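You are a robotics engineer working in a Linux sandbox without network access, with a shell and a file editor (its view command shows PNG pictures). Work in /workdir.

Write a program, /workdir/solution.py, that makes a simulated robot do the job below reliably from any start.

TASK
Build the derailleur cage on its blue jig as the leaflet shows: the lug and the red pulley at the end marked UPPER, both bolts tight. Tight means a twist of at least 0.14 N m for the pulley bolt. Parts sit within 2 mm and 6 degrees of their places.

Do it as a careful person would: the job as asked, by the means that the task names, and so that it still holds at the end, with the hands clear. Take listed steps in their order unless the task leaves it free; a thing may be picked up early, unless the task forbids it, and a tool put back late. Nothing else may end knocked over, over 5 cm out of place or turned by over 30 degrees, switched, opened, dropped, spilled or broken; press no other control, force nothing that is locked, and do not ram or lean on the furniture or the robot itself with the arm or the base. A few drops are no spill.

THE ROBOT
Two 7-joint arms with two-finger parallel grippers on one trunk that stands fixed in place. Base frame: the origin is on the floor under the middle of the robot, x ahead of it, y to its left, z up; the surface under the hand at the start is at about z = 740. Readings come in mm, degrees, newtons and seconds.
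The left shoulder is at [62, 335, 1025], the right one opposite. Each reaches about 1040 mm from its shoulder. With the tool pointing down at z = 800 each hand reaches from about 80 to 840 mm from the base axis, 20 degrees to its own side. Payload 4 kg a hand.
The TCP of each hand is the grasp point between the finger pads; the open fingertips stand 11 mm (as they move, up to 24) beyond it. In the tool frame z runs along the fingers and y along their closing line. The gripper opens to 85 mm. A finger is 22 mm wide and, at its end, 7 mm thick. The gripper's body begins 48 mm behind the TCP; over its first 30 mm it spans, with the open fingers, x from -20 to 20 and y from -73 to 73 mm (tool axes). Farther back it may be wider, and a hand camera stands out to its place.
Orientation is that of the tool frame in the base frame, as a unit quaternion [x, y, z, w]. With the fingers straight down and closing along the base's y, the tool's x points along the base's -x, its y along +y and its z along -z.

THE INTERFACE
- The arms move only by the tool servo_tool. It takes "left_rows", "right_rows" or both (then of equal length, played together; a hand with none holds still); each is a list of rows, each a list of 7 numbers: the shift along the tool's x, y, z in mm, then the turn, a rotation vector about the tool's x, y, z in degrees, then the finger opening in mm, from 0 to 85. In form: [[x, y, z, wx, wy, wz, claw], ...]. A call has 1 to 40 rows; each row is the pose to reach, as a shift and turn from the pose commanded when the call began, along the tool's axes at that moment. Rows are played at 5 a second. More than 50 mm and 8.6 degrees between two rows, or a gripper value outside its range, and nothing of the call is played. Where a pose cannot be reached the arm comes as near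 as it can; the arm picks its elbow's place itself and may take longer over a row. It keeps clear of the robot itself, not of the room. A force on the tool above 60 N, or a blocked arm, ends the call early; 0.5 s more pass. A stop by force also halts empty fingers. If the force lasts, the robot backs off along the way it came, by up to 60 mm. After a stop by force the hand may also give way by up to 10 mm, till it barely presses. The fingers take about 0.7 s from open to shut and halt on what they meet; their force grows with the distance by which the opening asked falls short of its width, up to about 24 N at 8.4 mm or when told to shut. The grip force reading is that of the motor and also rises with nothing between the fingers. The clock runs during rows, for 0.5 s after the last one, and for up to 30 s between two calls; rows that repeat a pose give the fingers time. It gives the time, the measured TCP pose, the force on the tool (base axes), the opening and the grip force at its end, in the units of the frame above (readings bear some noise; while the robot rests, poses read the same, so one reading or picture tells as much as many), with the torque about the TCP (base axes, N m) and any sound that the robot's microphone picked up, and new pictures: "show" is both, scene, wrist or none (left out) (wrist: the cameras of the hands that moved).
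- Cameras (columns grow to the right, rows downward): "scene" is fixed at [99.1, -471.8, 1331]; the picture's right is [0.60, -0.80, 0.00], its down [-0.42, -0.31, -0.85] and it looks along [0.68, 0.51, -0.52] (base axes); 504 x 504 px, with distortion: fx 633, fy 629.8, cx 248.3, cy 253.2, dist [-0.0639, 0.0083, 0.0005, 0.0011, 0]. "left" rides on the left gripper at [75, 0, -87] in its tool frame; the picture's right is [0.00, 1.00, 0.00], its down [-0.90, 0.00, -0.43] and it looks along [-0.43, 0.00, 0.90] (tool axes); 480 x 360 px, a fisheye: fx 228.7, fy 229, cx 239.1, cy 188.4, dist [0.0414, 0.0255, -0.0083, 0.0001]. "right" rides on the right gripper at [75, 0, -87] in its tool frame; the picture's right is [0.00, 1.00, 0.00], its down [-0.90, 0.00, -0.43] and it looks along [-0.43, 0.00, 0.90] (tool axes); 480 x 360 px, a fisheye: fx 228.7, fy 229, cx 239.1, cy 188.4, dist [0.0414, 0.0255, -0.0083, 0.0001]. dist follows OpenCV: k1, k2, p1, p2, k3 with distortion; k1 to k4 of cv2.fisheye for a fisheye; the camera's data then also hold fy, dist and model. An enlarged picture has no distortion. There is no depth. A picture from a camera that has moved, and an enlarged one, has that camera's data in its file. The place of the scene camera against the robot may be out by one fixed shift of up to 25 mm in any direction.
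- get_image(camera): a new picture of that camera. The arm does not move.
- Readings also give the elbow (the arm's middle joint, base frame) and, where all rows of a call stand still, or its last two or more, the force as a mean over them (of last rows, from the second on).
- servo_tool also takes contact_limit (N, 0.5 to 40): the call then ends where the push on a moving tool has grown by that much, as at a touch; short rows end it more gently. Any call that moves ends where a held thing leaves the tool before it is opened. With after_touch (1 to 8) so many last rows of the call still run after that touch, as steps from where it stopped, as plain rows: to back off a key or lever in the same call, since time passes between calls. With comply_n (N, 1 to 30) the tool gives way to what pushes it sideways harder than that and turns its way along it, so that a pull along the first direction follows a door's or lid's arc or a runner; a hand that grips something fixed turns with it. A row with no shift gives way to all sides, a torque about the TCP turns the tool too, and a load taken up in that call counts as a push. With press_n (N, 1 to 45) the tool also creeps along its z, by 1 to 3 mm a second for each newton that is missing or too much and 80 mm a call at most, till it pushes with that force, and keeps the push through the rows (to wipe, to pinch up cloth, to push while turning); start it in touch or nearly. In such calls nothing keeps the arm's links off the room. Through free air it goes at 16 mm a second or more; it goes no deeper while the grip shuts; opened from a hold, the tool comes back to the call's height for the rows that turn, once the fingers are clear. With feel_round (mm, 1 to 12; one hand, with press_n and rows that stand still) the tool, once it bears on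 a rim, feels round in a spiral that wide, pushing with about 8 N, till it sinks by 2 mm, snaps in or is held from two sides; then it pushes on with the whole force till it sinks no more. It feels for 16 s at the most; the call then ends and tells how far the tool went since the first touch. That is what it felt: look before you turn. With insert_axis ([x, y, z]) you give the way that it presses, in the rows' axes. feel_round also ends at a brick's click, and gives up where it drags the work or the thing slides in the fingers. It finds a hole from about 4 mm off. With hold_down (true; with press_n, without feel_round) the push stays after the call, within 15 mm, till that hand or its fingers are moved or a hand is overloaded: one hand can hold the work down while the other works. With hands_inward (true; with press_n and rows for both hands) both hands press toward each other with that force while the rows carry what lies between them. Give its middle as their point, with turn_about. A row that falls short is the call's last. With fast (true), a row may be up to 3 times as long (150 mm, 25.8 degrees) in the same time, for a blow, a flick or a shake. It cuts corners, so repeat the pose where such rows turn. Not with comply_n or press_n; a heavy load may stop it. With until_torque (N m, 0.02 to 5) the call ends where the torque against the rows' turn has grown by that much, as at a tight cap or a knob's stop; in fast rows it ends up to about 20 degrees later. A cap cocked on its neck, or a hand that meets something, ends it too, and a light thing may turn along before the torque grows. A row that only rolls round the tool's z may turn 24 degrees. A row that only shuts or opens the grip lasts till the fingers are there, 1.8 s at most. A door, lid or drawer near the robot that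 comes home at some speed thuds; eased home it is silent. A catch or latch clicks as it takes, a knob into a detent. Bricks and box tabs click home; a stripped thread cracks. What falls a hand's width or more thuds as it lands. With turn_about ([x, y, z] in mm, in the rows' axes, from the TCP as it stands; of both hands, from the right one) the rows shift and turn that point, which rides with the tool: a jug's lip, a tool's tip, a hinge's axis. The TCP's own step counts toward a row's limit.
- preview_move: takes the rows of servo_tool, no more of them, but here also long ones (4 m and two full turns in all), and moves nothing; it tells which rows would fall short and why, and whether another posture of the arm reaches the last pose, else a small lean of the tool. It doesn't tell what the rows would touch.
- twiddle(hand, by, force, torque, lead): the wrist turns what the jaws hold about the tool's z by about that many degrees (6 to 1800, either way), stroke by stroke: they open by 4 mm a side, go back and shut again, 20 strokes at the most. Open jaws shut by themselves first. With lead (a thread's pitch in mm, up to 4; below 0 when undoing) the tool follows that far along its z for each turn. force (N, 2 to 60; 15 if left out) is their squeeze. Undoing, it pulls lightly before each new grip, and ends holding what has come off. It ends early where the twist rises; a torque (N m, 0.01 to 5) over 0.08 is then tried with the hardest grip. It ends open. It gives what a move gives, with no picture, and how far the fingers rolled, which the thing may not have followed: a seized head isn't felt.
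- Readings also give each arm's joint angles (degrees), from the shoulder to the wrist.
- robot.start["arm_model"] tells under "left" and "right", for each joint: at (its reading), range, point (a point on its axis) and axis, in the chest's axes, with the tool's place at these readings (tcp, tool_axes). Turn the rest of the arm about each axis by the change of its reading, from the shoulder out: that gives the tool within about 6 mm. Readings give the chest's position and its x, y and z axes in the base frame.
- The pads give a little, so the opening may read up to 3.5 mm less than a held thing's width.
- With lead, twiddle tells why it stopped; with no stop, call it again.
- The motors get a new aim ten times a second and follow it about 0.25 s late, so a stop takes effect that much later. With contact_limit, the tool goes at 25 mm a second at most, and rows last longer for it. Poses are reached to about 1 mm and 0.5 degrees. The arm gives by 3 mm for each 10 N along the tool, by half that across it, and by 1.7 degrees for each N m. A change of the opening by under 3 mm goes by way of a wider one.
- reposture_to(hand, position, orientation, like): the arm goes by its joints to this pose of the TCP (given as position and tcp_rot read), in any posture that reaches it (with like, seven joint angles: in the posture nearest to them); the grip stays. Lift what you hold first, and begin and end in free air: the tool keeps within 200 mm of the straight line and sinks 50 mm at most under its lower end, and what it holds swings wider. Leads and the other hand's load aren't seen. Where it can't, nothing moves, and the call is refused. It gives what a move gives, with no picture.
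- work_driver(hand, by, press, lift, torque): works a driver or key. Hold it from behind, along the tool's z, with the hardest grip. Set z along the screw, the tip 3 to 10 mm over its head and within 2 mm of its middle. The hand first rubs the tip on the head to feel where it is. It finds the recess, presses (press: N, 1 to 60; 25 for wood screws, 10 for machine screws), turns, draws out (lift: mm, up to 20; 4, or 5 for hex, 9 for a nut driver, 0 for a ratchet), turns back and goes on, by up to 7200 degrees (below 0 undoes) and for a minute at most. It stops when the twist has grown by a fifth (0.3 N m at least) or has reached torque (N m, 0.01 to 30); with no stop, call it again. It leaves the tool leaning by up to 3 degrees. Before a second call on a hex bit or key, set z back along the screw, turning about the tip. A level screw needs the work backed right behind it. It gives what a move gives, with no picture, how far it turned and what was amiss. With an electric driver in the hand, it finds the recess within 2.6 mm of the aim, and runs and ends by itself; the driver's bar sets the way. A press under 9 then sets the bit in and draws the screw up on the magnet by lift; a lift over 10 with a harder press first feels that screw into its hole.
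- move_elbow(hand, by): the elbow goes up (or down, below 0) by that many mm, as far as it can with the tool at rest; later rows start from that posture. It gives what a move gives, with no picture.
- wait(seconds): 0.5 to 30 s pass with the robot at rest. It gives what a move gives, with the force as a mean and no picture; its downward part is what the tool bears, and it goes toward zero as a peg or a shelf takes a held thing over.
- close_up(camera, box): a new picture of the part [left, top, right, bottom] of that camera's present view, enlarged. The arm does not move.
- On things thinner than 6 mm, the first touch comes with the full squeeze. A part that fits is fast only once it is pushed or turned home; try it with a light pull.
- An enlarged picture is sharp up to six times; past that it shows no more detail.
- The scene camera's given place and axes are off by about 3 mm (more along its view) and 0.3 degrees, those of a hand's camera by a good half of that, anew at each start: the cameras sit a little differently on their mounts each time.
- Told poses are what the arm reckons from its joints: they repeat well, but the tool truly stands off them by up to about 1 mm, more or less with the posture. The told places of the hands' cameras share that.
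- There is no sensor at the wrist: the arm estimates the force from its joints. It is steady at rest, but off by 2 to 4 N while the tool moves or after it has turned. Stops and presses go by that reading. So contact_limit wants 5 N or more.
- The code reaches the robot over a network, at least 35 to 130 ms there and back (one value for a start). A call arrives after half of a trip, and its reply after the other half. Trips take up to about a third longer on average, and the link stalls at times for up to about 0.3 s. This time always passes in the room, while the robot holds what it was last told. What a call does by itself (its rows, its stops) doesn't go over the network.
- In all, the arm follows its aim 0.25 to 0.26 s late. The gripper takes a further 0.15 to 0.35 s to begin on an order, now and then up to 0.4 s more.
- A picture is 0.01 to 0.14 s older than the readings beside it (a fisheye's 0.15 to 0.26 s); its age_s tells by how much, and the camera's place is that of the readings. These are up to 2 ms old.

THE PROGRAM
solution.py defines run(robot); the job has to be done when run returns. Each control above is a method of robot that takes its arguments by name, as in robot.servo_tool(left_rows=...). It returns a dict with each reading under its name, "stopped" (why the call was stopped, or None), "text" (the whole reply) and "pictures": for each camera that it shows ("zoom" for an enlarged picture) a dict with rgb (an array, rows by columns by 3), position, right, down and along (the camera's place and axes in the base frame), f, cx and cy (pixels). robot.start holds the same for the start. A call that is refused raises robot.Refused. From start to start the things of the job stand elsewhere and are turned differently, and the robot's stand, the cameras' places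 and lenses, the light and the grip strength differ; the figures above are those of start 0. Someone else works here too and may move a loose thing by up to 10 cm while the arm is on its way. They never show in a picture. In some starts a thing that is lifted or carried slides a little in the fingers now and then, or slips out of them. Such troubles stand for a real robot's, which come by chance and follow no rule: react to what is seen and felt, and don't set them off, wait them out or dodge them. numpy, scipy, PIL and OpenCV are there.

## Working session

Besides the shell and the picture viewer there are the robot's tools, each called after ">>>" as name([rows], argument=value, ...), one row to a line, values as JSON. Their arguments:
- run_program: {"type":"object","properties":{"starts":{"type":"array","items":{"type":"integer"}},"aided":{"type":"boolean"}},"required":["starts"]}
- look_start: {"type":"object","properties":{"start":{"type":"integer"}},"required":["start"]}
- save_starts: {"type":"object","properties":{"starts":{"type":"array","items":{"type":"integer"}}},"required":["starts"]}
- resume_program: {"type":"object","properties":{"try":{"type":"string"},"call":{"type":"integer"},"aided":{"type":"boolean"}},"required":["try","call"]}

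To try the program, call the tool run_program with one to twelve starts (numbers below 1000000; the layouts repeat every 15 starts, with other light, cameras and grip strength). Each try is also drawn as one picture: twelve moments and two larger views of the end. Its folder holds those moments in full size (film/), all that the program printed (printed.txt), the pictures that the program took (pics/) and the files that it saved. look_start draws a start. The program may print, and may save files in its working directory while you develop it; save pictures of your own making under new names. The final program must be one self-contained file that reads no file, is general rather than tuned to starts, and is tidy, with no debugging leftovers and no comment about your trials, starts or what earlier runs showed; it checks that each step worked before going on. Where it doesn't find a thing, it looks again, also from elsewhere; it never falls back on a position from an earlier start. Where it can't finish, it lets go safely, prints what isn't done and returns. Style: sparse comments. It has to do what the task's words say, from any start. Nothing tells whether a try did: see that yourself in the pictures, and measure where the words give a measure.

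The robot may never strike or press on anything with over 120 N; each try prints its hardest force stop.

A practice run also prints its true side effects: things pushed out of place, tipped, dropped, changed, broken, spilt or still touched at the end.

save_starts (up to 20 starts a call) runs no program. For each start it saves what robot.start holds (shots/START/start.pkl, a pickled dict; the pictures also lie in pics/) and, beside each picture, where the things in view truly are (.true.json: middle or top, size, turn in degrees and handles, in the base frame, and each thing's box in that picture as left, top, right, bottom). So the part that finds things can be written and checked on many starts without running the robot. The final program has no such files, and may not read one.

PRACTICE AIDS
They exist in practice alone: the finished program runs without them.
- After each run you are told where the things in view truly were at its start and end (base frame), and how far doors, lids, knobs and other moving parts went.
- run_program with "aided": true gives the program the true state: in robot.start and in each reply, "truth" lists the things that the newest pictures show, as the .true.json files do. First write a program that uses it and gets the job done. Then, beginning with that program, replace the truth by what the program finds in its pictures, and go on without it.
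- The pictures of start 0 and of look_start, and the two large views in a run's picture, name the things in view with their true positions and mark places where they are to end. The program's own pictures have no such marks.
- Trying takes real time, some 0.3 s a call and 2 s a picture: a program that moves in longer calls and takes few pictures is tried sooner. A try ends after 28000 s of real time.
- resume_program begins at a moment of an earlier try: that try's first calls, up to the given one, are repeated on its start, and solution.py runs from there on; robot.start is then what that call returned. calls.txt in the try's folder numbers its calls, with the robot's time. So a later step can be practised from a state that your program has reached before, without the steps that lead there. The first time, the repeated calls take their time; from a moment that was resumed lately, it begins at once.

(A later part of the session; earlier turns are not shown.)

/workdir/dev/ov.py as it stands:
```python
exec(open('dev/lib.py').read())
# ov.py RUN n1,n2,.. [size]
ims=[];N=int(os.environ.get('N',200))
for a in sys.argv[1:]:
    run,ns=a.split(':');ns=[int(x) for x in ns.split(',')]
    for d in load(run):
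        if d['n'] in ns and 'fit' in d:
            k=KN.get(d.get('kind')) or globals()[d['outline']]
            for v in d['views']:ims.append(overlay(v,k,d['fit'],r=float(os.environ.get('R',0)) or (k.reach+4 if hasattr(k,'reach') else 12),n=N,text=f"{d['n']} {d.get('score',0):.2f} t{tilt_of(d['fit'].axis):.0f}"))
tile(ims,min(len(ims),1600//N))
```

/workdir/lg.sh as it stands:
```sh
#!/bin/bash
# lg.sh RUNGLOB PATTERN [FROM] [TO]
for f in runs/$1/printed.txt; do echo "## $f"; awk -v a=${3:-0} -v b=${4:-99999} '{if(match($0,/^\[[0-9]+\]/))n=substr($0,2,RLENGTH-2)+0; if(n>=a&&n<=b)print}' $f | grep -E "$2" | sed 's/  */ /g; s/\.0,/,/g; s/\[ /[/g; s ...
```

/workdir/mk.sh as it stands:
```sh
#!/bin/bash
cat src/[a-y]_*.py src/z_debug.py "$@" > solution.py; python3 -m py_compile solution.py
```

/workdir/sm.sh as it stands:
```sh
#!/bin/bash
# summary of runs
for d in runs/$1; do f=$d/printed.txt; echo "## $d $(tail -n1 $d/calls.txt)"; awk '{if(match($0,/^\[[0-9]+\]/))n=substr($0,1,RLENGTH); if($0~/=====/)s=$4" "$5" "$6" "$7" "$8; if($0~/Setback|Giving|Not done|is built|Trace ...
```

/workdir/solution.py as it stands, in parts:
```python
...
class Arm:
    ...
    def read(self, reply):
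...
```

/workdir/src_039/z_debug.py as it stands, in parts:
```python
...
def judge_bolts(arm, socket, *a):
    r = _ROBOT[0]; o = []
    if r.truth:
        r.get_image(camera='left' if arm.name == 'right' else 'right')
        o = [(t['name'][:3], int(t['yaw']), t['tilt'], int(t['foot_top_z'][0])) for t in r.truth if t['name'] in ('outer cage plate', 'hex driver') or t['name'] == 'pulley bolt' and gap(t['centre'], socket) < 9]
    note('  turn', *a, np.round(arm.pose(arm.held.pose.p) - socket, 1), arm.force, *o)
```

>>> resume_program(try="039_start23", call=573, aided=true)

```text
start 23: the program ran to its end; ended at 999 s after 18 calls; force stops 0; side effects: none; picture: runs/042_start23/film.png
truly, at the start (base frame, mm): outer cage plate middle [651.0, 214.0, 767.0], turned -90.0 degrees; inner cage plate middle [743.0, 215.0, 761.0], turned -90.0 degrees; upper pulley middle [708.0, -115.0, 762.0], turned -90.0 degrees; pulley bush middle [659.0, -100.0, 750.0], turned -84.0 degrees; dust shield middle [626.0, -98.0, 761.0], turned -90.0 degrees; dust shield middle [626.0, -174.0, 761.0], turned -90.0 degrees; lower pulley middle [708.0, -193.0, 762.0], turned -90.0 degrees; pulley bush middle [660.0, -195.0, 762.0], turned -90.0 degrees; dust shield middle [643.0, -132.0, 749.0], turned -91.0 degrees; dust shield middle [626.0, -212.0, 761.0], turned -90.0 degrees; pulley bolt middle [756.0, -108.0, 755.0], turned 179.0 degrees; pulley bolt middle [775.0, -152.0, 755.0], turned 146.0 degrees; nineteen tooth sprocket middle [628.0, -356.0, 788.0], turned 90.0 degrees; hex driver middle [768.0, -203.0, 815.0], turned -90.0 degrees; seventeen tooth sprocket middle [683.0, -356.0, 784.0], turned 90.0 degrees; twenty-five tooth sprocket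 middle [737.0, -357.0, 801.0], turned 90.0 degrees
truly, at the end (base frame, mm): outer cage plate middle [691.0, 35.0, 781.0], turned -91.0 degrees; inner cage plate middle [688.0, 30.0, 787.0], turned -90.0 degrees; upper pulley middle [688.0, 77.0, 781.0], turned -67.0 degrees; lower pulley middle [687.0, -16.0, 781.0], turned -1.0 degrees; pulley bolt middle [689.0, 77.0, 787.0], turned 165.0 degrees; pulley bolt middle [687.0, -15.0, 787.0], turned 161.0 degrees; hex driver middle [767.0, -204.0, 816.0], turned 2.0 degrees; twenty-five tooth sprocket middle [737.0, -357.0, 801.0], turned 90.0 degrees; seventeen tooth sprocket middle [683.0, -356.0, 784.0], turned 90.0 degrees; leaflet middle [937.0, 134.0, 873.0], turned -92.0 degrees; nineteen tooth sprocket middle [628.0, -356.0, 788.0], turned 90.0 degrees; twenty-three tooth sprocket middle [738.0, -472.0, 797.0], turned 90.0 degrees
                                                                                                                                                                                                                                                                                                                                                                                                                                                                                                                                                                                                                                                                                                                                                                                                                                                                                                                                                                                                                                                                                                                                                                                                                                                                                                                                                                                                                                                                                                                                                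                                                                                                                                                                                                                                                                                                                                                                                                                                                                                                                                                                                                                                                                                                                                                                                                                                                                                                                                                                                                                                                  .
```

```bash
cd /workdir; W=150 ./lg.sh '042_*' '.' | head -40; R=22 N=300 python3 dev/ov.py 042_start23:$(grep -E "\] (measure|bit) " runs/042_start23/printed.txt | sed 's/\[\([0-9]*\)\].*/\1/' | paste -sd,)
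```

```text
## runs/042_start23/printed.txt
[6] calibration left 0.94 [2.19 0.11 -1.33] [-0.03 0.1 0.02]
[10] measure [768.63 -203.13 793.5 ] [-1.37 -0.13 -0. ] -0.0 [0.78] 0.79
[11] bit [-3.61 1.87 0. ] 0.78
[14] turn [0.3 -0.4 -11. ] [0.1 0.5 1.3] (out -91 0 774) (hex 2 2 780)
[14] tube [0. 0. 0.] [0.32 -0.37 -10.99] [0.1 0.5 1.3]
[16] tube end [0.66 0.36 -42.8 ] [1.2 1.6 3.2]
True
. .
```

```bash
cd /workdir; python3 - <<'EOF'
s=open('src/z_debug.py').read()
s=s.replace("    if r.truth:\n        r.get_image","    if r.truth and not a:\n        r.get_image")
s=s.replace("o = [(t['name'][:3]","o = [(t['name'][:3]")
open('src/z_debug.py','w').write(s)
EOF
./mk.sh dev/none.py; python3 -m pyflakes solution.py 2>&1 | head
```

```text
python3.13: No module named pyflakes
```

>>> run_program(starts=[34,36,41,37,39,40,43,44,30,33,35,38], aided=true)

```text
start 34: the program ran to its end; ended at 950 s after 492 calls; force stops 0; side effects: none; picture: runs/043_start34/film.png
truly, at the start (base frame, mm): outer cage plate middle [601.0, 214.0, 767.0], turned -90.0 degrees; inner cage plate middle [688.0, 215.0, 761.0], turned -94.0 degrees; upper pulley middle [658.0, -115.0, 762.0], turned -90.0 degrees; pulley bush middle [610.0, -137.0, 750.0], turned 91.0 degrees; dust shield middle [576.0, -98.0, 761.0], turned -90.0 degrees; dust shield middle [576.0, -174.0, 761.0], turned -90.0 degrees; lower pulley middle [658.0, -193.0, 762.0], turned -90.0 degrees; pulley bush middle [604.0, -172.0, 750.0], turned 116.0 degrees; dust shield middle [576.0, -136.0, 761.0], turned -90.0 degrees; dust shield middle [582.0, -246.0, 741.0], turned -91.0 degrees; pulley bolt middle [774.0, -109.0, 747.0], turned -40.0 degrees; nineteen tooth sprocket middle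 [578.0, -356.0, 788.0], turned 90.0 degrees; seventeen tooth sprocket middle [633.0, -356.0, 784.0], turned 90.0 degrees; hex driver middle [718.0, -203.0, 815.0], turned -90.0 degrees; twenty-five tooth sprocket middle [687.0, -357.0, 801.0], turned 90.0 degrees; fifteen tooth sprocket middle [578.0, -472.0, 780.0], turned 90.0 degrees
truly, at the end (base frame, mm): outer cage plate middle [641.0, 34.0, 781.0], turned -90.0 degrees; inner cage plate middle [638.0, 30.0, 787.0], turned -90.0 degrees; upper pulley middle [638.0, 76.0, 781.0], turned -67.0 degrees; lower pulley middle [637.0, -16.0, 781.0], turned 28.0 degrees; pulley bolt middle [638.0, 76.0, 787.0], turned -126.0 degrees; pulley bolt middle [638.0, -16.0, 787.0], turned -39.0 degrees; fifteen tooth sprocket middle [578.0, -472.0, 780.0], turned 90.0 degrees; nineteen tooth sprocket middle [578.0, -356.0, 788.0], turned 90.0 degrees; twenty-one tooth sprocket middle [633.0, -472.0, 793.0], turned 90.0 degrees; seventeen tooth sprocket middle [633.0, -356.0, 784.0], turned 90.0 degrees; twenty-three tooth sprocket middle [688.0, -472.0, 797.0], turned 90.0 degrees; twenty-five tooth sprocket middle [687.0, -357.0, 801.0], turned 90.0 degrees; thirteen tooth sprocket middle [556.0, -740.0, 765.0], turned -99.0 degrees; hex driver middle [718.0, -202.0, 815.0], turned -90.0 degrees; cassette spacer middle [628.0, -740.0, 765.0], turned -90.0 degrees
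                                                                                                                                                                                                                                                                                                                                                                                                                                                                                                                                                                                                                                                                                                                                                                                                                                                                                                                                                                                                                                                                                                                                                                                                                                                                                                                                                                                                                                                                                                                                                                                                                                                                                                                                                                                                                                                                                                                                                                                                                                                                                                                                                                                                                                                                                                                                                                                                                                                                                                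                                                                                                  .

start 36: the program ran to its end; ended at 980 s after 531 calls; force stops 0; side effects: none; picture: runs/043_start36/film.png
truly, at the start (base frame, mm): outer cage plate middle [601.0, 164.0, 767.0], turned -90.0 degrees; inner cage plate middle [690.0, 167.0, 761.0], turned -93.0 degrees; upper pulley middle [658.0, -165.0, 762.0], turned -90.0 degrees; pulley bush middle [610.0, -165.0, 762.0], turned -90.0 degrees; dust shield middle [576.0, -148.0, 761.0], turned -90.0 degrees; dust shield middle [576.0, -224.0, 761.0], turned -90.0 degrees; lower pulley middle [658.0, -243.0, 762.0], turned -90.0 degrees; pulley bush middle [610.0, -245.0, 762.0], turned -90.0 degrees; dust shield middle [576.0, -186.0, 761.0], turned -90.0 degrees; dust shield middle [579.0, -273.0, 756.0], turned -96.0 degrees; pulley bolt middle [801.0, -179.0, 747.0], turned 130.0 degrees; nineteen tooth sprocket middle [578.0, -406.0, 788.0], turned 90.0 degrees; seventeen tooth sprocket middle [633.0, -406.0, 784.0], turned 90.0 degrees; hex driver middle [718.0, -253.0, 815.0], turned -90.0 degrees; twenty-five tooth sprocket middle [687.0, -407.0, 801.0], turned 90.0 degrees; fifteen tooth sprocket middle [578.0, -522.0, 780.0], turned 90.0 degrees
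truly, at the end (base frame, mm): outer cage plate middle [641.0, -15.0, 781.0], turned -89.0 degrees; inner cage plate middle [638.0, -20.0, 787.0], turned -89.0 degrees; upper pulley middle [637.0, 26.0, 781.0], turned -47.0 degrees; lower pulley middle [639.0, -66.0, 781.0], turned 31.0 degrees; pulley bolt middle [637.0, 26.0, 787.0], turned 2.0 degrees; pulley bolt middle [639.0, -66.0, 787.0], turned 162.0 degrees; fifteen tooth sprocket middle [578.0, -522.0, 780.0], turned 90.0 degrees; nineteen tooth sprocket middle [578.0, -406.0, 788.0], turned 90.0 degrees; twenty-one tooth sprocket middle [633.0, -522.0, 793.0], turned 90.0 degrees; seventeen tooth sprocket middle [633.0, -406.0, 784.0], turned 90.0 degrees; twenty-three tooth sprocket middle [688.0, -522.0, 797.0], turned 90.0 degrees; twenty-five tooth sprocket middle [687.0, -407.0, 801.0], turned 90.0 degrees; thirteen tooth sprocket middle [556.0, -790.0, 765.0], turned -99.0 degrees; hex driver middle [717.0, -253.0, 816.0], turned -18.0 degrees; cassette spacer middle [628.0, -790.0, 765.0], turned -90.0 degrees
                                                                                                                                                                                                                                                                                                                                                                                                                                                                                                                                                                                                                                                                                                                                                                                                                                                                                                                                                                                                                                                                                                                                                                                                                                                                                                                                                   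                                                                                                                                                                                                                                                                                                                                                                                                                                                                                                                                                                                                                                                                                                                                                                                                                                                                                                                                                                                                                                                                                                                                                                                                                                               .

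start 41: the program ran to its end; ended at 994 s after 532 calls; force stops 0; side effects: none; picture: runs/043_start41/film.png
truly, at the start (base frame, mm): outer cage plate middle [601.0, 214.0, 767.0], turned -90.0 degrees; inner cage plate middle [679.0, 216.0, 761.0], turned -97.0 degrees; upper pulley middle [658.0, -115.0, 762.0], turned -90.0 degrees; pulley bush middle [609.0, -130.0, 750.0], turned -88.0 degrees; dust shield middle [576.0, -98.0, 761.0], turned -90.0 degrees; dust shield middle [576.0, -174.0, 761.0], turned -90.0 degrees; lower pulley middle [658.0, -193.0, 762.0], turned -90.0 degrees; pulley bush middle [709.0, -159.0, 750.0], turned -68.0 degrees; dust shield middle [576.0, -136.0, 761.0], turned -90.0 degrees; dust shield middle [576.0, -212.0, 761.0], turned -90.0 degrees; pulley bolt middle [725.0, -72.0, 747.0], turned -72.0 degrees; pulley bolt middle [798.0, -165.0, 747.0], turned 172.0 degrees; nineteen tooth sprocket middle [578.0, -356.0, 788.0], turned 90.0 degrees; seventeen tooth sprocket middle [633.0, -356.0, 784.0], turned 90.0 degrees; hex driver middle [718.0, -203.0, 815.0], turned -90.0 degrees; twenty-five tooth sprocket middle [687.0, -357.0, 801.0], turned 90.0 degrees
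truly, at the end (base frame, mm): outer cage plate middle [641.0, 35.0, 781.0], turned -91.0 degrees; inner cage plate middle [638.0, 31.0, 787.0], turned -91.0 degrees; upper pulley middle [639.0, 77.0, 781.0], turned -65.0 degrees; lower pulley middle [638.0, -16.0, 781.0], turned 27.0 degrees; pulley bolt middle [637.0, -16.0, 787.0], turned -105.0 degrees; pulley bolt middle [639.0, 76.0, 787.0], turned -113.0 degrees; fifteen tooth sprocket middle [578.0, -472.0, 780.0], turned 90.0 degrees; nineteen tooth sprocket middle [578.0, -356.0, 788.0], turned 90.0 degrees; twenty-one tooth sprocket middle [633.0, -472.0, 793.0], turned 90.0 degrees; seventeen tooth sprocket middle [633.0, -356.0, 784.0], turned 90.0 degrees; twenty-three tooth sprocket middle [688.0, -472.0, 797.0], turned 90.0 degrees; twenty-five tooth sprocket middle [687.0, -357.0, 801.0], turned 90.0 degrees; thirteen tooth sprocket middle [556.0, -740.0, 765.0], turned -99.0 degrees; hex driver middle [717.0, -202.0, 816.0], turned 3.0 degrees; cassette spacer middle [628.0, -740.0, 765.0], turned -90.0 degrees
                                                                                                                                                                                                                                                                                                                                                                                                                                                                                                                                                                                                                                                                                                                                                                                                                                                                                                                                                                                                                                                                                                                                                                                                                                                                                                                                                   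                                                                                                                                                                                                                                                                                                                                                                                                                                                                                                                                                                                                                                                                                                                                                                                                                                                                                                                                                                                                                                                                                                                                                                                                                                               .

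start 37: the program ran to its end; ended at 896 s after 497 calls; force stops 0; side effects: none; picture: runs/043_start37/film.png
truly, at the start (base frame, mm): outer cage plate middle [601.0, 214.0, 767.0], turned -90.0 degrees; inner cage plate middle [693.0, 215.0, 761.0], turned -90.0 degrees; upper pulley middle [658.0, -115.0, 762.0], turned -90.0 degrees; pulley bush middle [711.0, -111.0, 750.0], turned -90.0 degrees; dust shield middle [576.0, -98.0, 761.0], turned -90.0 degrees; dust shield middle [576.0, -174.0, 761.0], turned -90.0 degrees; lower pulley middle [658.0, -193.0, 762.0], turned -90.0 degrees; pulley bush middle [610.0, -195.0, 762.0], turned -90.0 degrees; dust shield middle [576.0, -136.0, 761.0], turned -90.0 degrees; dust shield middle [576.0, -212.0, 761.0], turned -90.0 degrees; pulley bolt middle [678.0, -60.0, 747.0], turned 88.0 degrees; pulley bolt middle [806.0, -116.0, 747.0], turned 100.0 degrees; nineteen tooth sprocket middle [578.0, -356.0, 788.0], turned 90.0 degrees; seventeen tooth sprocket middle [633.0, -356.0, 784.0], turned 90.0 degrees; hex driver middle [718.0, -203.0, 815.0], turned -90.0 degrees; twenty-five tooth sprocket middle [687.0, -357.0, 801.0], turned 90.0 degrees
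truly, at the end (base frame, mm): outer cage plate middle [641.0, 35.0, 781.0], turned -89.0 degrees; inner cage plate middle [638.0, 30.0, 787.0], turned -89.0 degrees; upper pulley middle [637.0, 76.0, 781.0], turned -66.0 degrees; lower pulley middle [639.0, -16.0, 781.0], turned 27.0 degrees; pulley bolt middle [637.0, 76.0, 787.0], turned 105.0 degrees; pulley bolt middle [639.0, -16.0, 787.0], turned 116.0 degrees; fifteen tooth sprocket middle [578.0, -472.0, 780.0], turned 90.0 degrees; nineteen tooth sprocket middle [578.0, -356.0, 788.0], turned 90.0 degrees; twenty-one tooth sprocket middle [633.0, -472.0, 793.0], turned 90.0 degrees; seventeen tooth sprocket middle [633.0, -356.0, 784.0], turned 90.0 degrees; twenty-three tooth sprocket middle [688.0, -472.0, 797.0], turned 90.0 degrees; twenty-five tooth sprocket middle [687.0, -357.0, 801.0], turned 90.0 degrees; thirteen tooth sprocket middle [556.0, -740.0, 765.0], turned -99.0 degrees; hex driver middle [717.0, -203.0, 816.0], turned -43.0 degrees; cassette spacer middle [628.0, -740.0, 765.0], turned -90.0 degrees
                                                                                                                                                                                                                                                                                                                                                                                                                                                                                                                                                                                                                                                                                                                                                                                                                                                                                                                                                                                                                                                                                                                                                                                                                                                                                                                                                   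                                                                                                                                                                                                                                                                                                                                                                                                                                                                                                                                                                                                                                                                                                                                                                                                                                                                                                                                                                                                                                                                                                                                                                                                                                               .

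start 39: the program ran to its end; ended at 988 s after 575 calls; force stops 0; side effects: none; picture: runs/043_start39/film.png
truly, at the start (base frame, mm): outer cage plate middle [651.0, 113.0, 767.0], turned -90.0 degrees; inner cage plate middle [738.0, 114.0, 761.0], turned -92.0 degrees; upper pulley middle [708.0, -215.0, 762.0], turned -90.0 degrees; pulley bush middle [660.0, -215.0, 762.0], turned -90.0 degrees; dust shield middle [626.0, -198.0, 761.0], turned -90.0 degrees; dust shield middle [626.0, -274.0, 761.0], turned -90.0 degrees; lower pulley middle [708.0, -293.0, 762.0], turned -90.0 degrees; pulley bush middle [660.0, -295.0, 762.0], turned -90.0 degrees; dust shield middle [626.0, -236.0, 761.0], turned -90.0 degrees; dust shield middle [626.0, -312.0, 761.0], turned -90.0 degrees; pulley bolt middle [757.0, -91.0, 747.0], turned -149.0 degrees; pulley bolt middle [757.0, -219.0, 755.0], turned -91.0 degrees; nineteen tooth sprocket middle [628.0, -457.0, 788.0], turned 90.0 degrees; seventeen tooth sprocket middle [683.0, -457.0, 784.0], turned 90.0 degrees; hex driver middle [768.0, -303.0, 815.0], turned -90.0 degrees; fifteen tooth sprocket middle [628.0, -572.0, 780.0], turned 90.0 degrees
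truly, at the end (base frame, mm): outer cage plate middle [691.0, -66.0, 781.0], turned -90.0 degrees; inner cage plate middle [688.0, -70.0, 787.0], turned -90.0 degrees; upper pulley middle [688.0, -24.0, 781.0], turned -48.0 degrees; lower pulley middle [688.0, -116.0, 781.0], turned -97.0 degrees; pulley bolt middle [688.0, -24.0, 787.0], turned -139.0 degrees; pulley bolt middle [688.0, -116.0, 787.0], turned -75.0 degrees; fifteen tooth sprocket middle [628.0, -572.0, 780.0], turned 90.0 degrees; nineteen tooth sprocket middle [628.0, -457.0, 788.0], turned 90.0 degrees; twenty-one tooth sprocket middle [683.0, -572.0, 793.0], turned 90.0 degrees; seventeen tooth sprocket middle [683.0, -457.0, 784.0], turned 90.0 degrees; twenty-three tooth sprocket middle [738.0, -572.0, 797.0], turned 90.0 degrees; twenty-five tooth sprocket middle [737.0, -457.0, 801.0], turned 90.0 degrees; thirteen tooth sprocket middle [606.0, -840.0, 765.0], turned -99.0 degrees
                                                                                                                                                                                                                                                                                                                                                                                                                                                                                                                                                                                                                                                                                                                                                                                                                                                                                                                                                                                                                                                                                                                                                                                                                                                                                                                                                                                                                                                                                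                                                                                                                                                                                                                                                                                                                                                                                                                                                                                                                                                                                                                                                                                                                                                                                                                                                                                                                                                                                                                                                                                                                  .

start 40: the program ran to its end; ended at 1023 s after 622 calls; force stops 0; side effects: none; picture: runs/043_start40/film.png
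truly, at the start (base frame, mm): outer cage plate middle [601.0, 313.0, 767.0], turned -90.0 degrees; inner cage plate middle [698.0, 314.0, 761.0], turned -87.0 degrees; upper pulley middle [658.0, -15.0, 762.0], turned -90.0 degrees; pulley bush middle [610.0, -15.0, 762.0], turned -90.0 degrees; dust shield middle [576.0, 2.0, 761.0], turned -90.0 degrees; dust shield middle [576.0, -74.0, 761.0], turned -90.0 degrees; lower pulley middle [658.0, -93.0, 762.0], turned -90.0 degrees; pulley bush middle [610.0, -95.0, 762.0], turned -90.0 degrees; dust shield middle [576.0, -36.0, 761.0], turned -90.0 degrees; dust shield middle [576.0, -112.0, 761.0], turned -89.0 degrees; pulley bolt middle [740.0, 66.0, 747.0], turned -81.0 degrees; pulley bolt middle [759.0, -34.0, 747.0], turned -26.0 degrees; nineteen tooth sprocket middle [578.0, -257.0, 788.0], turned 90.0 degrees; seventeen tooth sprocket middle [633.0, -257.0, 784.0], turned 90.0 degrees; hex driver middle [718.0, -103.0, 815.0], turned -90.0 degrees; fifteen tooth sprocket middle [578.0, -372.0, 780.0], turned 90.0 degrees
truly, at the end (base frame, mm): outer cage plate middle [641.0, 134.0, 781.0], turned -89.0 degrees; inner cage plate middle [638.0, 129.0, 787.0], turned -89.0 degrees; upper pulley middle [637.0, 176.0, 781.0], turned -17.0 degrees; lower pulley middle [639.0, 83.0, 781.0], turned -71.0 degrees; pulley bolt middle [637.0, 176.0, 787.0], turned -51.0 degrees; pulley bolt middle [639.0, 84.0, 787.0], turned -42.0 degrees; fifteen tooth sprocket middle [578.0, -372.0, 780.0], turned 90.0 degrees; nineteen tooth sprocket middle [578.0, -257.0, 788.0], turned 90.0 degrees; twenty-one tooth sprocket middle [633.0, -372.0, 793.0], turned 90.0 degrees; seventeen tooth sprocket middle [633.0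, -257.0, 784.0], turned 90.0 degrees; twenty-three tooth sprocket middle [688.0, -372.0, 797.0], turned 90.0 degrees; twenty-five tooth sprocket middle [687.0, -257.0, 801.0], turned 90.0 degrees; thirteen tooth sprocket middle [556.0, -640.0, 765.0], turned -99.0 degrees; hex driver middle [719.0, -103.0, 815.0], turned -97.0 degrees; cassette spacer middle [628.0, -640.0, 765.0], turned -90.0 degrees
                                                                                                                                                                                                                                                                                                                                                                                                                                                                                                                                                                                                                                                                                                                                                                                                                                                                                                                                                                                                                                                                                                                                                                                                                                                                                                                                                                                                                                                                                                                                                                                                                                                                                                                                                                                                                                                                                                                                                                                                                                                                         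                                                                                                                                                                                                                                                                                                                                                                                                                                                                                                                         .

start 43: the program ran to its end; ended at 981 s after 576 calls; force stops 0; side effects: none; picture: runs/043_start43/film.png
truly, at the start (base frame, mm): outer cage plate middle [651.0, 264.0, 767.0], turned -90.0 degrees; inner cage plate middle [721.0, 266.0, 757.0], turned -90.0 degrees; upper pulley middle [708.0, -65.0, 762.0], turned -90.0 degrees; pulley bush middle [660.0, -65.0, 762.0], turned -90.0 degrees; dust shield middle [626.0, -48.0, 761.0], turned -90.0 degrees; dust shield middle [626.0, -124.0, 761.0], turned -88.0 degrees; lower pulley middle [708.0, -143.0, 762.0], turned -90.0 degrees; pulley bush middle [660.0, -145.0, 762.0], turned -90.0 degrees; dust shield middle [626.0, -86.0, 761.0], turned -90.0 degrees; dust shield middle [626.0, -162.0, 761.0], turned -86.0 degrees; pulley bolt middle [759.0, 62.0, 747.0], turned 126.0 degrees; pulley bolt middle [766.0, -2.0, 747.0], turned -118.0 degrees; nineteen tooth sprocket middle [628.0, -306.0, 788.0], turned 90.0 degrees; seventeen tooth sprocket middle [683.0, -306.0, 784.0], turned 90.0 degrees; fifteen tooth sprocket middle [628.0, -422.0, 780.0], turned 90.0 degrees; hex driver middle [768.0, -153.0, 815.0], turned -90.0 degrees
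truly, at the end (base frame, mm): outer cage plate middle [691.0, 84.0, 781.0], turned -91.0 degrees; inner cage plate middle [688.0, 80.0, 787.0], turned -91.0 degrees; upper pulley middle [689.0, 126.0, 781.0], turned -148.0 degrees; lower pulley middle [687.0, 34.0, 781.0], turned -70.0 degrees; pulley bolt middle [689.0, 126.0, 787.0], turned 125.0 degrees; pulley bolt middle [687.0, 34.0, 787.0], turned -118.0 degrees; fifteen tooth sprocket middle [628.0, -422.0, 780.0], turned 90.0 degrees; nineteen tooth sprocket middle [628.0, -306.0, 788.0], turned 90.0 degrees; twenty-one tooth sprocket middle [683.0, -422.0, 793.0], turned 90.0 degrees; seventeen tooth sprocket middle [683.0, -306.0, 784.0], turned 90.0 degrees; twenty-three tooth sprocket middle [738.0, -422.0, 797.0], turned 90.0 degrees; twenty-five tooth sprocket middle [737.0, -307.0, 801.0], turned 90.0 degrees; thirteen tooth sprocket middle [606.0, -690.0, 765.0], turned -99.0 degrees
                                                                                                                                                                                                                                                                                                                                                                                                                                                                                                                                                                                                                                                                                                                                                                                                                                                                                                                                                                                                                                                                                                                                                                                                                                                                                                                                                                                                                                                                                     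                                                                                                                                                                                                                                                                                                                                                                                                                                                                                                                                                                                                                                                                                                                                                                                                                                                                                                                                                                                                                                                                                                             .

start 44: the program ran to its end; ended at 1105 s after 577 calls; force stops 0; side effects: none; picture: runs/043_start44/film.png
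truly, at the start (base frame, mm): outer cage plate middle [651.0, 164.0, 767.0], turned -90.0 degrees; inner cage plate middle [719.0, 169.0, 756.0], turned -90.0 degrees; upper pulley middle [708.0, -165.0, 762.0], turned -90.0 degrees; pulley bush middle [660.0, -165.0, 762.0], turned -90.0 degrees; dust shield middle [626.0, -148.0, 761.0], turned -90.0 degrees; dust shield middle [626.0, -224.0, 761.0], turned -90.0 degrees; lower pulley middle [708.0, -243.0, 762.0], turned -90.0 degrees; pulley bush middle [660.0, -245.0, 762.0], turned -90.0 degrees; dust shield middle [626.0, -186.0, 761.0], turned -90.0 degrees; dust shield middle [626.0, -262.0, 761.0], turned -90.0 degrees; pulley bolt middle [847.0, -60.0, 747.0], turned -59.0 degrees; pulley bolt middle [813.0, -192.0, 747.0], turned -131.0 degrees; nineteen tooth sprocket middle [628.0, -406.0, 788.0], turned 90.0 degrees; seventeen tooth sprocket middle [683.0, -406.0, 784.0], turned 90.0 degrees; hex driver middle [768.0, -253.0, 815.0], turned -90.0 degrees; fifteen tooth sprocket middle [628.0, -522.0, 780.0], turned 90.0 degrees
truly, at the end (base frame, mm): outer cage plate middle [691.0, -15.0, 781.0], turned -90.0 degrees; inner cage plate middle [688.0, -19.0, 787.0], turned 90.0 degrees; upper pulley middle [688.0, 27.0, 781.0], turned -50.0 degrees; lower pulley middle [688.0, -66.0, 781.0], turned 26.0 degrees; pulley bolt middle [688.0, 26.0, 787.0], turned -44.0 degrees; pulley bolt middle [688.0, -66.0, 787.0], turned -84.0 degrees; fifteen tooth sprocket middle [628.0, -522.0, 780.0], turned 90.0 degrees; nineteen tooth sprocket middle [628.0, -406.0, 788.0], turned 90.0 degrees; twenty-one tooth sprocket middle [683.0, -522.0, 793.0], turned 90.0 degrees; seventeen tooth sprocket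 middle [683.0, -406.0, 784.0], turned 90.0 degrees; twenty-three tooth sprocket middle [738.0, -522.0, 797.0], turned 90.0 degrees; twenty-five tooth sprocket middle [737.0, -407.0, 801.0], turned 90.0 degrees; thirteen tooth sprocket middle [606.0, -790.0, 765.0], turned -99.0 degrees
                                                                                                                                                                                                                                                                                                                                                                                                                                                                                                                                                                                                                                                                                                                                                                                                                                                                                                                                                                                                                                                                                                                                                                                                                                                                                                                                                                                                                                                                                                                                                                                                                                                                                                                                                                                                                                                                                                                                                                                                                                                                                                                                                                                                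                                                                                                                                                                                                                                                                                                                                                                                                  .

start 30: the program ran to its end; ended at 1166 s after 638 calls; force stops 0; side effects: none; picture: runs/043_start30/film.png
truly, at the start (base frame, mm): outer cage plate middle [651.0, 164.0, 767.0], turned -90.0 degrees; inner cage plate middle [739.0, 167.0, 761.0], turned -95.0 degrees; upper pulley middle [708.0, -165.0, 762.0], turned -90.0 degrees; pulley bush middle [660.0, -165.0, 762.0], turned -90.0 degrees; dust shield middle [626.0, -148.0, 761.0], turned -90.0 degrees; dust shield middle [626.0, -224.0, 761.0], turned -90.0 degrees; lower pulley middle [708.0, -243.0, 762.0], turned -90.0 degrees; pulley bush middle [662.0, -192.0, 750.0], turned -94.0 degrees; dust shield middle [626.0, -186.0, 761.0], turned -90.0 degrees; dust shield middle [626.0, -262.0, 761.0], turned -90.0 degrees; pulley bolt middle [808.0, -134.0, 747.0], turned -80.0 degrees; pulley bolt middle [791.0, -205.0, 755.0], turned -70.0 degrees; nineteen tooth sprocket middle [628.0, -406.0, 788.0], turned 90.0 degrees; hex driver middle [768.0, -253.0, 815.0], turned -90.0 degrees; seventeen tooth sprocket middle [683.0, -406.0, 784.0], turned 90.0 degrees; twenty-five tooth sprocket middle [737.0, -407.0, 801.0], turned 90.0 degrees
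truly, at the end (base frame, mm): outer cage plate middle [691.0, -16.0, 781.0], turned -91.0 degrees; inner cage plate middle [688.0, -20.0, 787.0], turned -91.0 degrees; upper pulley middle [689.0, 26.0, 781.0], turned -50.0 degrees; lower pulley middle [687.0, -66.0, 781.0], turned 12.0 degrees; pulley bolt middle [689.0, 26.0, 787.0], turned -63.0 degrees; pulley bolt middle [687.0, -66.0, 787.0], turned -131.0 degrees; fifteen tooth sprocket middle [628.0, -522.0, 780.0], turned 90.0 degrees; nineteen tooth sprocket middle [628.0, -406.0, 788.0], turned 90.0 degrees; twenty-one tooth sprocket middle [683.0, -522.0, 793.0], turned 90.0 degrees; seventeen tooth sprocket middle [683.0, -406.0, 784.0], turned 90.0 degrees; twenty-three tooth sprocket middle [738.0, -522.0, 797.0], turned 90.0 degrees; twenty-five tooth sprocket middle [737.0, -407.0, 801.0], turned 90.0 degrees; thirteen tooth sprocket middle [606.0, -790.0, 765.0], turned -99.0 degrees
                                                                                                                                                                                                                                                                                                                                                                                                                                                                                                                                                                                                                                                                                                                                                                                                                                                                                                                                                                                                                                                                                                                                                                                                                                                                                                                                                                                                                                                                                     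                                                                                                                                                                                                                                                                                                                                                                                                                                                                                                                                                                                                                                                                                                                                                                                                                                                                                                                                                                                                                                                                                                             .

start 33: the program ran to its end; ended at 842 s after 487 calls; force stops 0; side effects: none; picture: runs/043_start33/film.png
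truly, at the start (base frame, mm): outer cage plate middle [651.0, 313.0, 767.0], turned -90.0 degrees; inner cage plate middle [730.0, 314.0, 761.0], turned -94.0 degrees; upper pulley middle [708.0, -15.0, 762.0], turned -90.0 degrees; pulley bush middle [660.0, -15.0, 762.0], turned -90.0 degrees; dust shield middle [626.0, 2.0, 761.0], turned -90.0 degrees; dust shield middle [626.0, -74.0, 761.0], turned -90.0 degrees; lower pulley middle [708.0, -93.0, 762.0], turned -90.0 degrees; pulley bush middle [660.0, -95.0, 762.0], turned -90.0 degrees; dust shield middle [626.0, -36.0, 761.0], turned -90.0 degrees; dust shield middle [626.0, -112.0, 761.0], turned -90.0 degrees; pulley bolt middle [840.0, 62.0, 747.0], turned -108.0 degrees; nineteen tooth sprocket middle [628.0, -257.0, 788.0], turned 90.0 degrees; seventeen tooth sprocket middle [683.0, -257.0, 784.0], turned 90.0 degrees; hex driver middle [768.0, -103.0, 815.0], turned -90.0 degrees; twenty-five tooth sprocket middle [737.0, -257.0, 801.0], turned 90.0 degrees; fifteen tooth sprocket middle [628.0, -372.0, 780.0], turned 90.0 degrees
truly, at the end (base frame, mm): outer cage plate middle [691.0, 135.0, 781.0], turned -91.0 degrees; inner cage plate middle [688.0, 130.0, 787.0], turned 89.0 degrees; upper pulley middle [688.0, 176.0, 781.0], turned -18.0 degrees; pulley bush middle [689.0, 176.0, 781.0], turned -74.0 degrees; dust shield middle [689.0, 176.0, 778.0], turned -74.0 degrees; dust shield middle [689.0, 176.0, 785.0], turned -74.0 degrees; lower pulley middle [687.0, 84.0, 781.0], turned -73.0 degrees; pulley bush middle [687.0, 84.0, 781.0], turned -74.0 degrees; dust shield middle [687.0, 84.0, 778.0], turned -74.0 degrees; dust shield middle [687.0, 84.0, 785.0], turned -60.0 degrees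; pulley bolt middle [689.0, 176.0, 787.0], turned -83.0 degrees; pulley bolt middle [687.0, 84.0, 787.0], turned 53.0 degrees; fifteen tooth sprocket middle [628.0, -372.0, 780.0], turned 90.0 degrees; nineteen tooth sprocket middle [628.0, -257.0, 788.0], turned 90.0 degrees; twenty-one tooth sprocket middle [683.0, -372.0, 793.0], turned 90.0 degrees; seventeen tooth sprocket middle [683.0, -257.0, 784.0], turned 90.0 degrees
                                                                                                                                                                                                                                                                                                                                                                                                                                                                                                                                                                                                                                                                                                                                                                                                                                                                                                                                                                                                                                                                                                                                                                                                                                                                                                                                                                                                                                                                                                                                                                                                                                                                                                                                                                                                                                                                                                                                                                                                                                               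                                                                                                                                                                                                                                                                                                                                                                                                                                                                                                                                                   .

start 35: the program ran to its end; ended at 1104 s after 604 calls; force stops 0; side effects: none; picture: runs/043_start35/film.png
truly, at the start (base frame, mm): outer cage plate middle [601.0, 214.0, 767.0], turned -90.0 degrees; inner cage plate middle [709.0, 219.0, 761.0], turned -91.0 degrees; upper pulley middle [658.0, -115.0, 762.0], turned -90.0 degrees; pulley bush middle [611.0, -127.0, 750.0], turned -92.0 degrees; dust shield middle [576.0, -98.0, 761.0], turned -90.0 degrees; dust shield middle [576.0, -174.0, 761.0], turned -90.0 degrees; lower pulley middle [658.0, -193.0, 762.0], turned -90.0 degrees; pulley bush middle [608.0, -161.0, 750.0], turned -88.0 degrees; dust shield middle [576.0, -136.0, 761.0], turned -94.0 degrees; dust shield middle [607.0, -218.0, 749.0], turned -87.0 degrees; pulley bolt middle [802.0, -32.0, 747.0], turned 22.0 degrees; pulley bolt middle [809.0, -121.0, 747.0], turned 97.0 degrees; nineteen tooth sprocket middle [578.0, -356.0, 788.0], turned 90.0 degrees; hex driver middle [718.0, -203.0, 815.0], turned -90.0 degrees; seventeen tooth sprocket middle [633.0, -356.0, 784.0], turned 90.0 degrees; twenty-five tooth sprocket middle [687.0, -357.0, 801.0], turned 90.0 degrees
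truly, at the end (base frame, mm): outer cage plate middle [641.0, 35.0, 781.0], turned -90.0 degrees; inner cage plate middle [638.0, 31.0, 787.0], turned -91.0 degrees; upper pulley middle [639.0, 76.0, 781.0], turned -67.0 degrees; lower pulley middle [637.0, -16.0, 781.0], turned 25.0 degrees; pulley bolt middle [638.0, 76.0, 787.0], turned 7.0 degrees; pulley bolt middle [637.0, -16.0, 787.0], turned 129.0 degrees; fifteen tooth sprocket middle [578.0, -472.0, 780.0], turned 90.0 degrees; nineteen tooth sprocket middle [578.0, -356.0, 788.0], turned 90.0 degrees; twenty-one tooth sprocket middle [633.0, -472.0, 793.0], turned 90.0 degrees; seventeen tooth sprocket middle [633.0, -356.0, 784.0], turned 90.0 degrees; twenty-three tooth sprocket middle [688.0, -472.0, 797.0], turned 90.0 degrees; twenty-five tooth sprocket middle [687.0, -357.0, 801.0], turned 90.0 degrees; thirteen tooth sprocket middle [556.0, -740.0, 765.0], turned -99.0 degrees; hex driver middle [718.0, -202.0, 815.0], turned -103.0 degrees; cassette spacer middle [628.0, -740.0, 765.0], turned -90.0 degrees
                                                                                                                                                                                                                                                                                                                                                                                                                                                                                                                                                                                                                                                                                                                                                                                                                                                                                                                                                                                                                                                                                                                                                                                                                                                                                                                                                    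                                                                                                                                                                                                                                                                                                                                                                                                                                                                                                                                                                                                                                                                                                                                                                                                                                                                                                                                                                                                                                                                                                                                                                                                                                              .

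start 38: the program ran to its end; ended at 1233 s after 659 calls; force stops 0; side effects: cg driver is still touched; picture: runs/043_start38/film.png
truly, at the start (base frame, mm): outer cage plate middle [651.0, 213.0, 767.0], turned -90.0 degrees; inner cage plate middle [743.0, 215.0, 761.0], turned -90.0 degrees; upper pulley middle [708.0, -115.0, 762.0], turned -90.0 degrees; pulley bush middle [659.0, -100.0, 750.0], turned -84.0 degrees; dust shield middle [626.0, -98.0, 761.0], turned -90.0 degrees; dust shield middle [626.0, -174.0, 761.0], turned -90.0 degrees; lower pulley middle [708.0, -193.0, 762.0], turned -90.0 degrees; pulley bush middle [660.0, -195.0, 762.0], turned -90.0 degrees; dust shield middle [643.0, -133.0, 749.0], turned -91.0 degrees; dust shield middle [626.0, -212.0, 761.0], turned -90.0 degrees; pulley bolt middle [756.0, -109.0, 755.0], turned 179.0 degrees; nineteen tooth sprocket middle [628.0, -357.0, 788.0], turned 90.0 degrees; seventeen tooth sprocket middle [683.0, -357.0, 784.0], turned 90.0 degrees; hex driver middle [768.0, -203.0, 815.0], turned -90.0 degrees; twenty-five tooth sprocket middle [737.0, -357.0, 801.0], turned 90.0 degrees; fifteen tooth sprocket middle [628.0, -472.0, 780.0], turned 90.0 degrees
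truly, at the end (base frame, mm): outer cage plate middle [691.0, 34.0, 781.0], turned -91.0 degrees; inner cage plate middle [688.0, 30.0, 787.0], turned -92.0 degrees; upper pulley middle [689.0, 76.0, 781.0], turned -69.0 degrees; lower pulley middle [687.0, -16.0, 781.0], turned 11.0 degrees; pulley bolt middle [687.0, -16.0, 787.0], turned 160.0 degrees; hex driver middle [764.0, -207.0, 875.0], turned 30.0 degrees; twenty-five tooth sprocket middle [737.0, -357.0, 801.0], turned 90.0 degrees; seventeen tooth sprocket middle [683.0, -357.0, 784.0], turned 90.0 degrees; nineteen tooth sprocket middle [628.0, -357.0, 788.0], turned 90.0 degrees; leaflet middle [937.0, 133.0, 873.0], turned -92.0 degrees; twenty-three tooth sprocket middle [738.0, -472.0, 797.0], turned 90.0 degrees; twenty-one tooth sprocket middle [683.0, -472.0, 793.0], turned 90.0 degrees; fifteen tooth sprocket middle [628.0, -472.0, 780.0], turned 90.0 degrees
                                                                                                                                                                                                                                                                                                                                                                                                                                                                                                                                                                                                                                                                                                                                                                                                                                                                                                                                                                                                                                                                                                                                                                                                                                                                                                                                                                                                                                                                                                         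                                                                                                                                                                                                                                                                                                                                                                                                                                                                                                                                                                                                                                                                                                                                                                                                                                                                                                                                                                                                                                                                                         .
```

```bash
cd /workdir; H=12 W=120 ./sm.sh '043_*'
```

```text
## runs/043_start30 638 1166.2 s servo_tool
[386] Setback: the bolt has turned in the fingers.
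[543] A bolt is tight, at about 0.44 N m.
[607] A bolt is tight, at about 0.39 N m.
[637] The cage is built and both bolts are tight.
## runs/043_start33 487 842.3 s servo_tool
[345] [345] servo_tool stopped in row 10 (left hand): the held thing left the tool; the commanded pose is now the measur
[345] Setback: the fingers met something while turning the bolt.
[464] A bolt is tight, at about 0.52 N m.
[465] Giving up: the driver cannot be turned over a bolt.
[483] Not done: tightening the bolt at UPPER; putting the driver back; checking the cage.
## runs/043_start34 492 949.9 s servo_tool
[426] A bolt is tight, at about 0.77 N m.
[468] A bolt is tight, at about 0.44 N m.
[491] The cage is built and both bolts are tight.
## runs/043_start35 604 1103.7 s servo_tool
[233] Setback: the fingers missed the dust shield.
[244] [244] servo_tool stopped in row 4 (right hand): the held thing left the tool; the commanded pose is now the measur
[244] Setback: the fingers missed the dust shield.
[472] A bolt is tight, at about 0.62 N m.
[585] A bolt is tight, at about 0.42 N m.
[603] The cage is built and both bolts are tight.
## runs/043_start36 531 980.4 s servo_tool
[453] A bolt is tight, at about 0.42 N m.
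[507] A bolt is tight, at about 0.41 N m.
[530] The cage is built and both bolts are tight.
## runs/043_start37 497 896.1 s servo_tool
[420] A bolt is tight, at about 0.58 N m.
[473] A bolt is tight, at about 0.74 N m.
[496] The cage is built and both bolts are tight.
## runs/043_start38 659 1233.0 s servo_tool
[223] Setback: the fingers missed the dust shield.
[467] A bolt is tight, at about 0.38 N m.
[519] A bolt is tight, at about 0.33 N m.
6 [542] Setback: the driver does not go into its holder.
[658] Not done: putting the driver back; checking the cage; drawing the hands back.
## runs/043_start39 575 988.0 s servo_tool
[438] A bolt is tight, at about 0.51 N m.
[549] A bolt is tight, at about 0.52 N m.
[574] The cage is built and both bolts are tight.
## runs/043_start40 622 1022.9 s servo_tool
[494] A bolt is tight, at about 0.60 N m.
[603] A bolt is tight, at about 0.65 N m.
[621] The cage is built and both bolts are tight.
## runs/043_start41 532 993.8 s servo_tool
[329] [329] servo_tool stopped in row 12 (left hand): the held thing left the tool; the commanded pose is now the measur
[329] Setback: the fingers met something while turning the bolt.
[447] A bolt is tight, at about 0.67 N m.
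[508] A bolt is tight, at about 0.69 N m.
[531] The cage is built and both bolts are tight.
## runs/043_start43 576 981.4 s servo_tool
[446] A bolt is tight, at about 0.33 N m.
[557] A bolt is tight, at about 0.49 N m.
[575] The cage is built and both bolts are tight.
## runs/043_start44 577 1105.4 s servo_tool
[498] A bolt is tight, at about 0.34 N m.
[551] A bolt is tight, at about 0.35 N m.
[576] The cage is built and both bolts are tight.
```

```bash
cd /workdir; W=130 ./lg.sh '043_start33' 'driver|bit|drawn|twist|measure|tube|Setb|Giv|turn \[' 385; W=130 ./lg.sh '043_start38' 'driver|bit|drawn|measure|tube|Setb|Giv|turn \[' 395 585
```

```text
## runs/043_start33/printed.txt
[405] driver left [-47.69 0. 81.32] -11.66 16.1
[412] measure [688.16 83.78 794.3 ] [-0.15 0.26 -0. ] -0.0 [0.33] 0.7
[414] measure [687.86 83.55 794.3 ] [-0.45 0.03 -0. ] -0.0 [0.39] 0.65
[416] bit [-2.2 -1. -0. ] 0.73
[419] turn [-0.1 0.5 -2.1] [-1.1 0. 0.6] (out -89 0 774) (pul 64 0 779) (hex -35 1 791)
[420] bit [0.46 -0.05 -0. ] 0.89
[459] twist [0.19 0.26 0.2 0.35 0.53 0.55 0.56 0.56 0.13 0.41 0.56 0.68 0.5 0.43 0.4 0.38 0.58 0.83 0.65 0.59 0.28 0.4 0.72 0.79 0
[461] drawn [-0.54 0.06 4.96] [-2.22 1.92 0. ]
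[462] turn [-0.5 0.1 2.6] [0.2 -2. 0.2] (out -91 0 774) (pul 53 0 779) (hex -38 0 796)
[464] bit [-1.91 7.05 -0. ] 0.81
Giving up: the driver cannot be turned over a bolt.
[469] measure [767.05 -102.01 793.5 ] [-1.76 1.3 -0. ] -0.0 [0.27] 0.56
[471] measure [767.06 -102.59 793.5 ] [-1.76 0.72 0. ] -0.0 [0.29] 0.65
[473] measure [767.04 -102.46 793.5 ] [-1.77 0.84 0. ] 0.0 [0.31] 0.58
[473] tube [0. 0. 0.] [0.61 -0.72 14.61] [1.9 -1. -0.1]
[475] tube [0. 0. 0.] [1.17 0.55 -1.99] [-0.7 -0.1 -0.2]
[477] tube [1.64 -1.46 0. ] [0.91 0.38 -2.19] [-0.4 0.3 1.4]
[479] tube [-1.64 1.46 0. ] [2.81 -1.62 -2.09] [0. -0.3 2.3]
[481] tube [2.09 0.69 0. ] [-2.16 1.91 -13.69] [-0.7 0.2 0.6]
[483] tube end [0.35 0.26 -39.2 ] [-0.9 0.2 5.6]
Not done: tightening the bolt at UPPER; putting the driver back; checking the cage.
## runs/043_start38/printed.txt
[396] driver right [-30.78 0. 89.57] 45.57 19.53
[403] measure [687.13 -15.68 794.3 ] [0.4 0.2 0. ] -0.0 [0.65] 0.88
[405] bit [-1.07 -0.48 -0. ] 0.78
[408] turn [0.1 -0.7 1. ] [1.9 0.4 0.8] (out -90 0 774) (pul 176 0 779) (hex -44 0 794)
[409] bit [0.4 1.41 -0. ] 0.8
[413] turn [0.4 -0.4 1.1] [-0.8 0.9 2.4] (out -90 0 774) (pul 176 0 779) (hex -44 1 794)
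[414] bit [0.08 1.09 -0. ] 0.73
[418] turn [-0.6 0.6 1.2] [-0.2 0.7 -0.7] (out -90 0 774) (pul 176 0 779) (hex -44 1 794)
[419] bit [0.13 -3.87 0. ] 0.75
[423] turn [-0.1 -0.2 -2.3] [-0.4 0.7 0.8] (out -90 0 774) (pul 175 0 779) (hex -44 1 791)
[464] drawn [-0.04 1.38 5.69] [-0.97 -0.07 0. ]
[465] turn [-0. 1.4 4.9] [-0.9 -2.6 -1. ] (out -91 0 774) (pul 160 0 779) (hex -45 6 795)
[467] bit [-2.08 -0.48 -0. ] 0.63
[472] measure [688.49 75.5 794.3 ] [-0.31 -0.84 0. ] -0.0 [0.66] 0.87
[474] bit [-1.54 -1.41 0. ] 0.84
[477] turn [-0.1 -0.7 -1.1] [-0.3 0.9 1.2] (out -91 0 774) (pul -167 0 779) (hex 71 7 791)
[478] bit [0.05 1.67 0. ] 0.86
[482] turn [-0.5 0.6 -1. ] [-1.6 0.9 1.5] (out -91 0 774) (pul -167 0 779) (hex 71 6 791)
[483] bit [0. -0.05 0. ] 0.87
[516] drawn [0.33 0.15 5.51] [0.29 0.19 0. ]
[517] turn [0.3 0.2 3.4] [-0.1 -0.9 -0.5] (out -91 0 774) (pul 178 0 779) (hex 33 7 795)
[519] bit [0.06 -1.62 -0. ] 0.58
[520] ===== putting the driver back 100.11
[524] measure [767.59 -202.01 793.5 ] [-1.49 0.25 -0. ] -0.0 [0.78] 0.62
[525] bit [0.35 0.73 -0. ] 0.55
[528] turn [0.2 -0.9 -10.8] [0.4 0.3 0.6] (out -91 0 774) (hex 30 7 781)
[528] tube [0. 0. 0.] [0.19 -0.89 -10.85] [0.4 0.3 0.6]
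[530] tube end [0.59 -1.28 -17.46] [0.9 -0.9 0.3]
[532] tube end [1.06 -0.86 -20.07] [3.4 0.6 -3. ]
[534] tube end [1.09 -0.71 -19.56] [-0.1 -1.1 -0.2]
[536] tube end [1.45 -0.71 -20.27] [-0.7 -2.2 0.4]
[538] tube end [1.53 -0.81 -20.37] [-0.4 1.2 -1.2]
[540] tube end [1.81 -0.89 -20.36] [2.7 -2. 2.6]
[542] tube end [1.66 -0.89 -20.47] [-2.1 0.7 1.2]
Setback: the driver does not go into its holder.
[547] measure [767.79 -202.28 793.5 ] [-1.29 -0.02 -0. ] 0.0 [0.78] 0.65
[548] bit [-1.2 -0.7 -0. ] 0.58
[551] turn [0. -0.8 -10.9] [1. -1.5 0. ] (out -91 0 774) (hex 30 8 780)
[551] tube [0. 0. 0.] [0.02 -0.82 -10.92] [1. -1.5 0. ]
[553] tube end [0.35 -0.94 -18.34] [2.5 -2.8 -1. ]
[555] tube end [0.33 -0.91 -18.25] [0.5 -0.4 -0.2]
[557] tube end [0.55 -1.12 -18.24] [3.6 -2.1 0.1]
[559] tube end [0.38 -1.31 -18.24] [1.5 -1.2 1.7]
[561] tube end [0.19 -0.9 -18.24] [1.6 -1.7 1.3]
[563] tube end [0.43 -0.98 -17.94] [1.8 -1.6 1.5]
[565] tube end [0.67 -0.92 -18.05] [0.3 -0.5 2.2]
Setback: the driver does not go into its holder.
[570] measure [767.56 -201.97 793.5 ] [-1.52 0.28 -0. ] 0.0 [0.77] 0.62
[571] bit [0.08 1.26 -0. ] 0.56
[574] turn [0.3 0.2 -11.4] [-0.1 0.1 -1. ] (out -91 0 774) (hex 30 7 780)
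[574] tube [0. 0. 0.] [0.26 0.21 -11.44] [-0.1 0.1 -1. ]
[576] tube end [0.67 -0.04 -18.95] [2.1 -1.4 0.9]
[578] tube end [0.58 -0.07 -19.36] [0.3 -1.4 0.8]
[580] tube end [0.69 0.24 -19.15] [3. -1.2 -1.4]
[582] tube end [0.7 0.03 -19.16] [3.5 -2.7 -2.1]
[584] tube end [0.46 -0.18 -18.85] [2.7 -0.5 -0.1]
```

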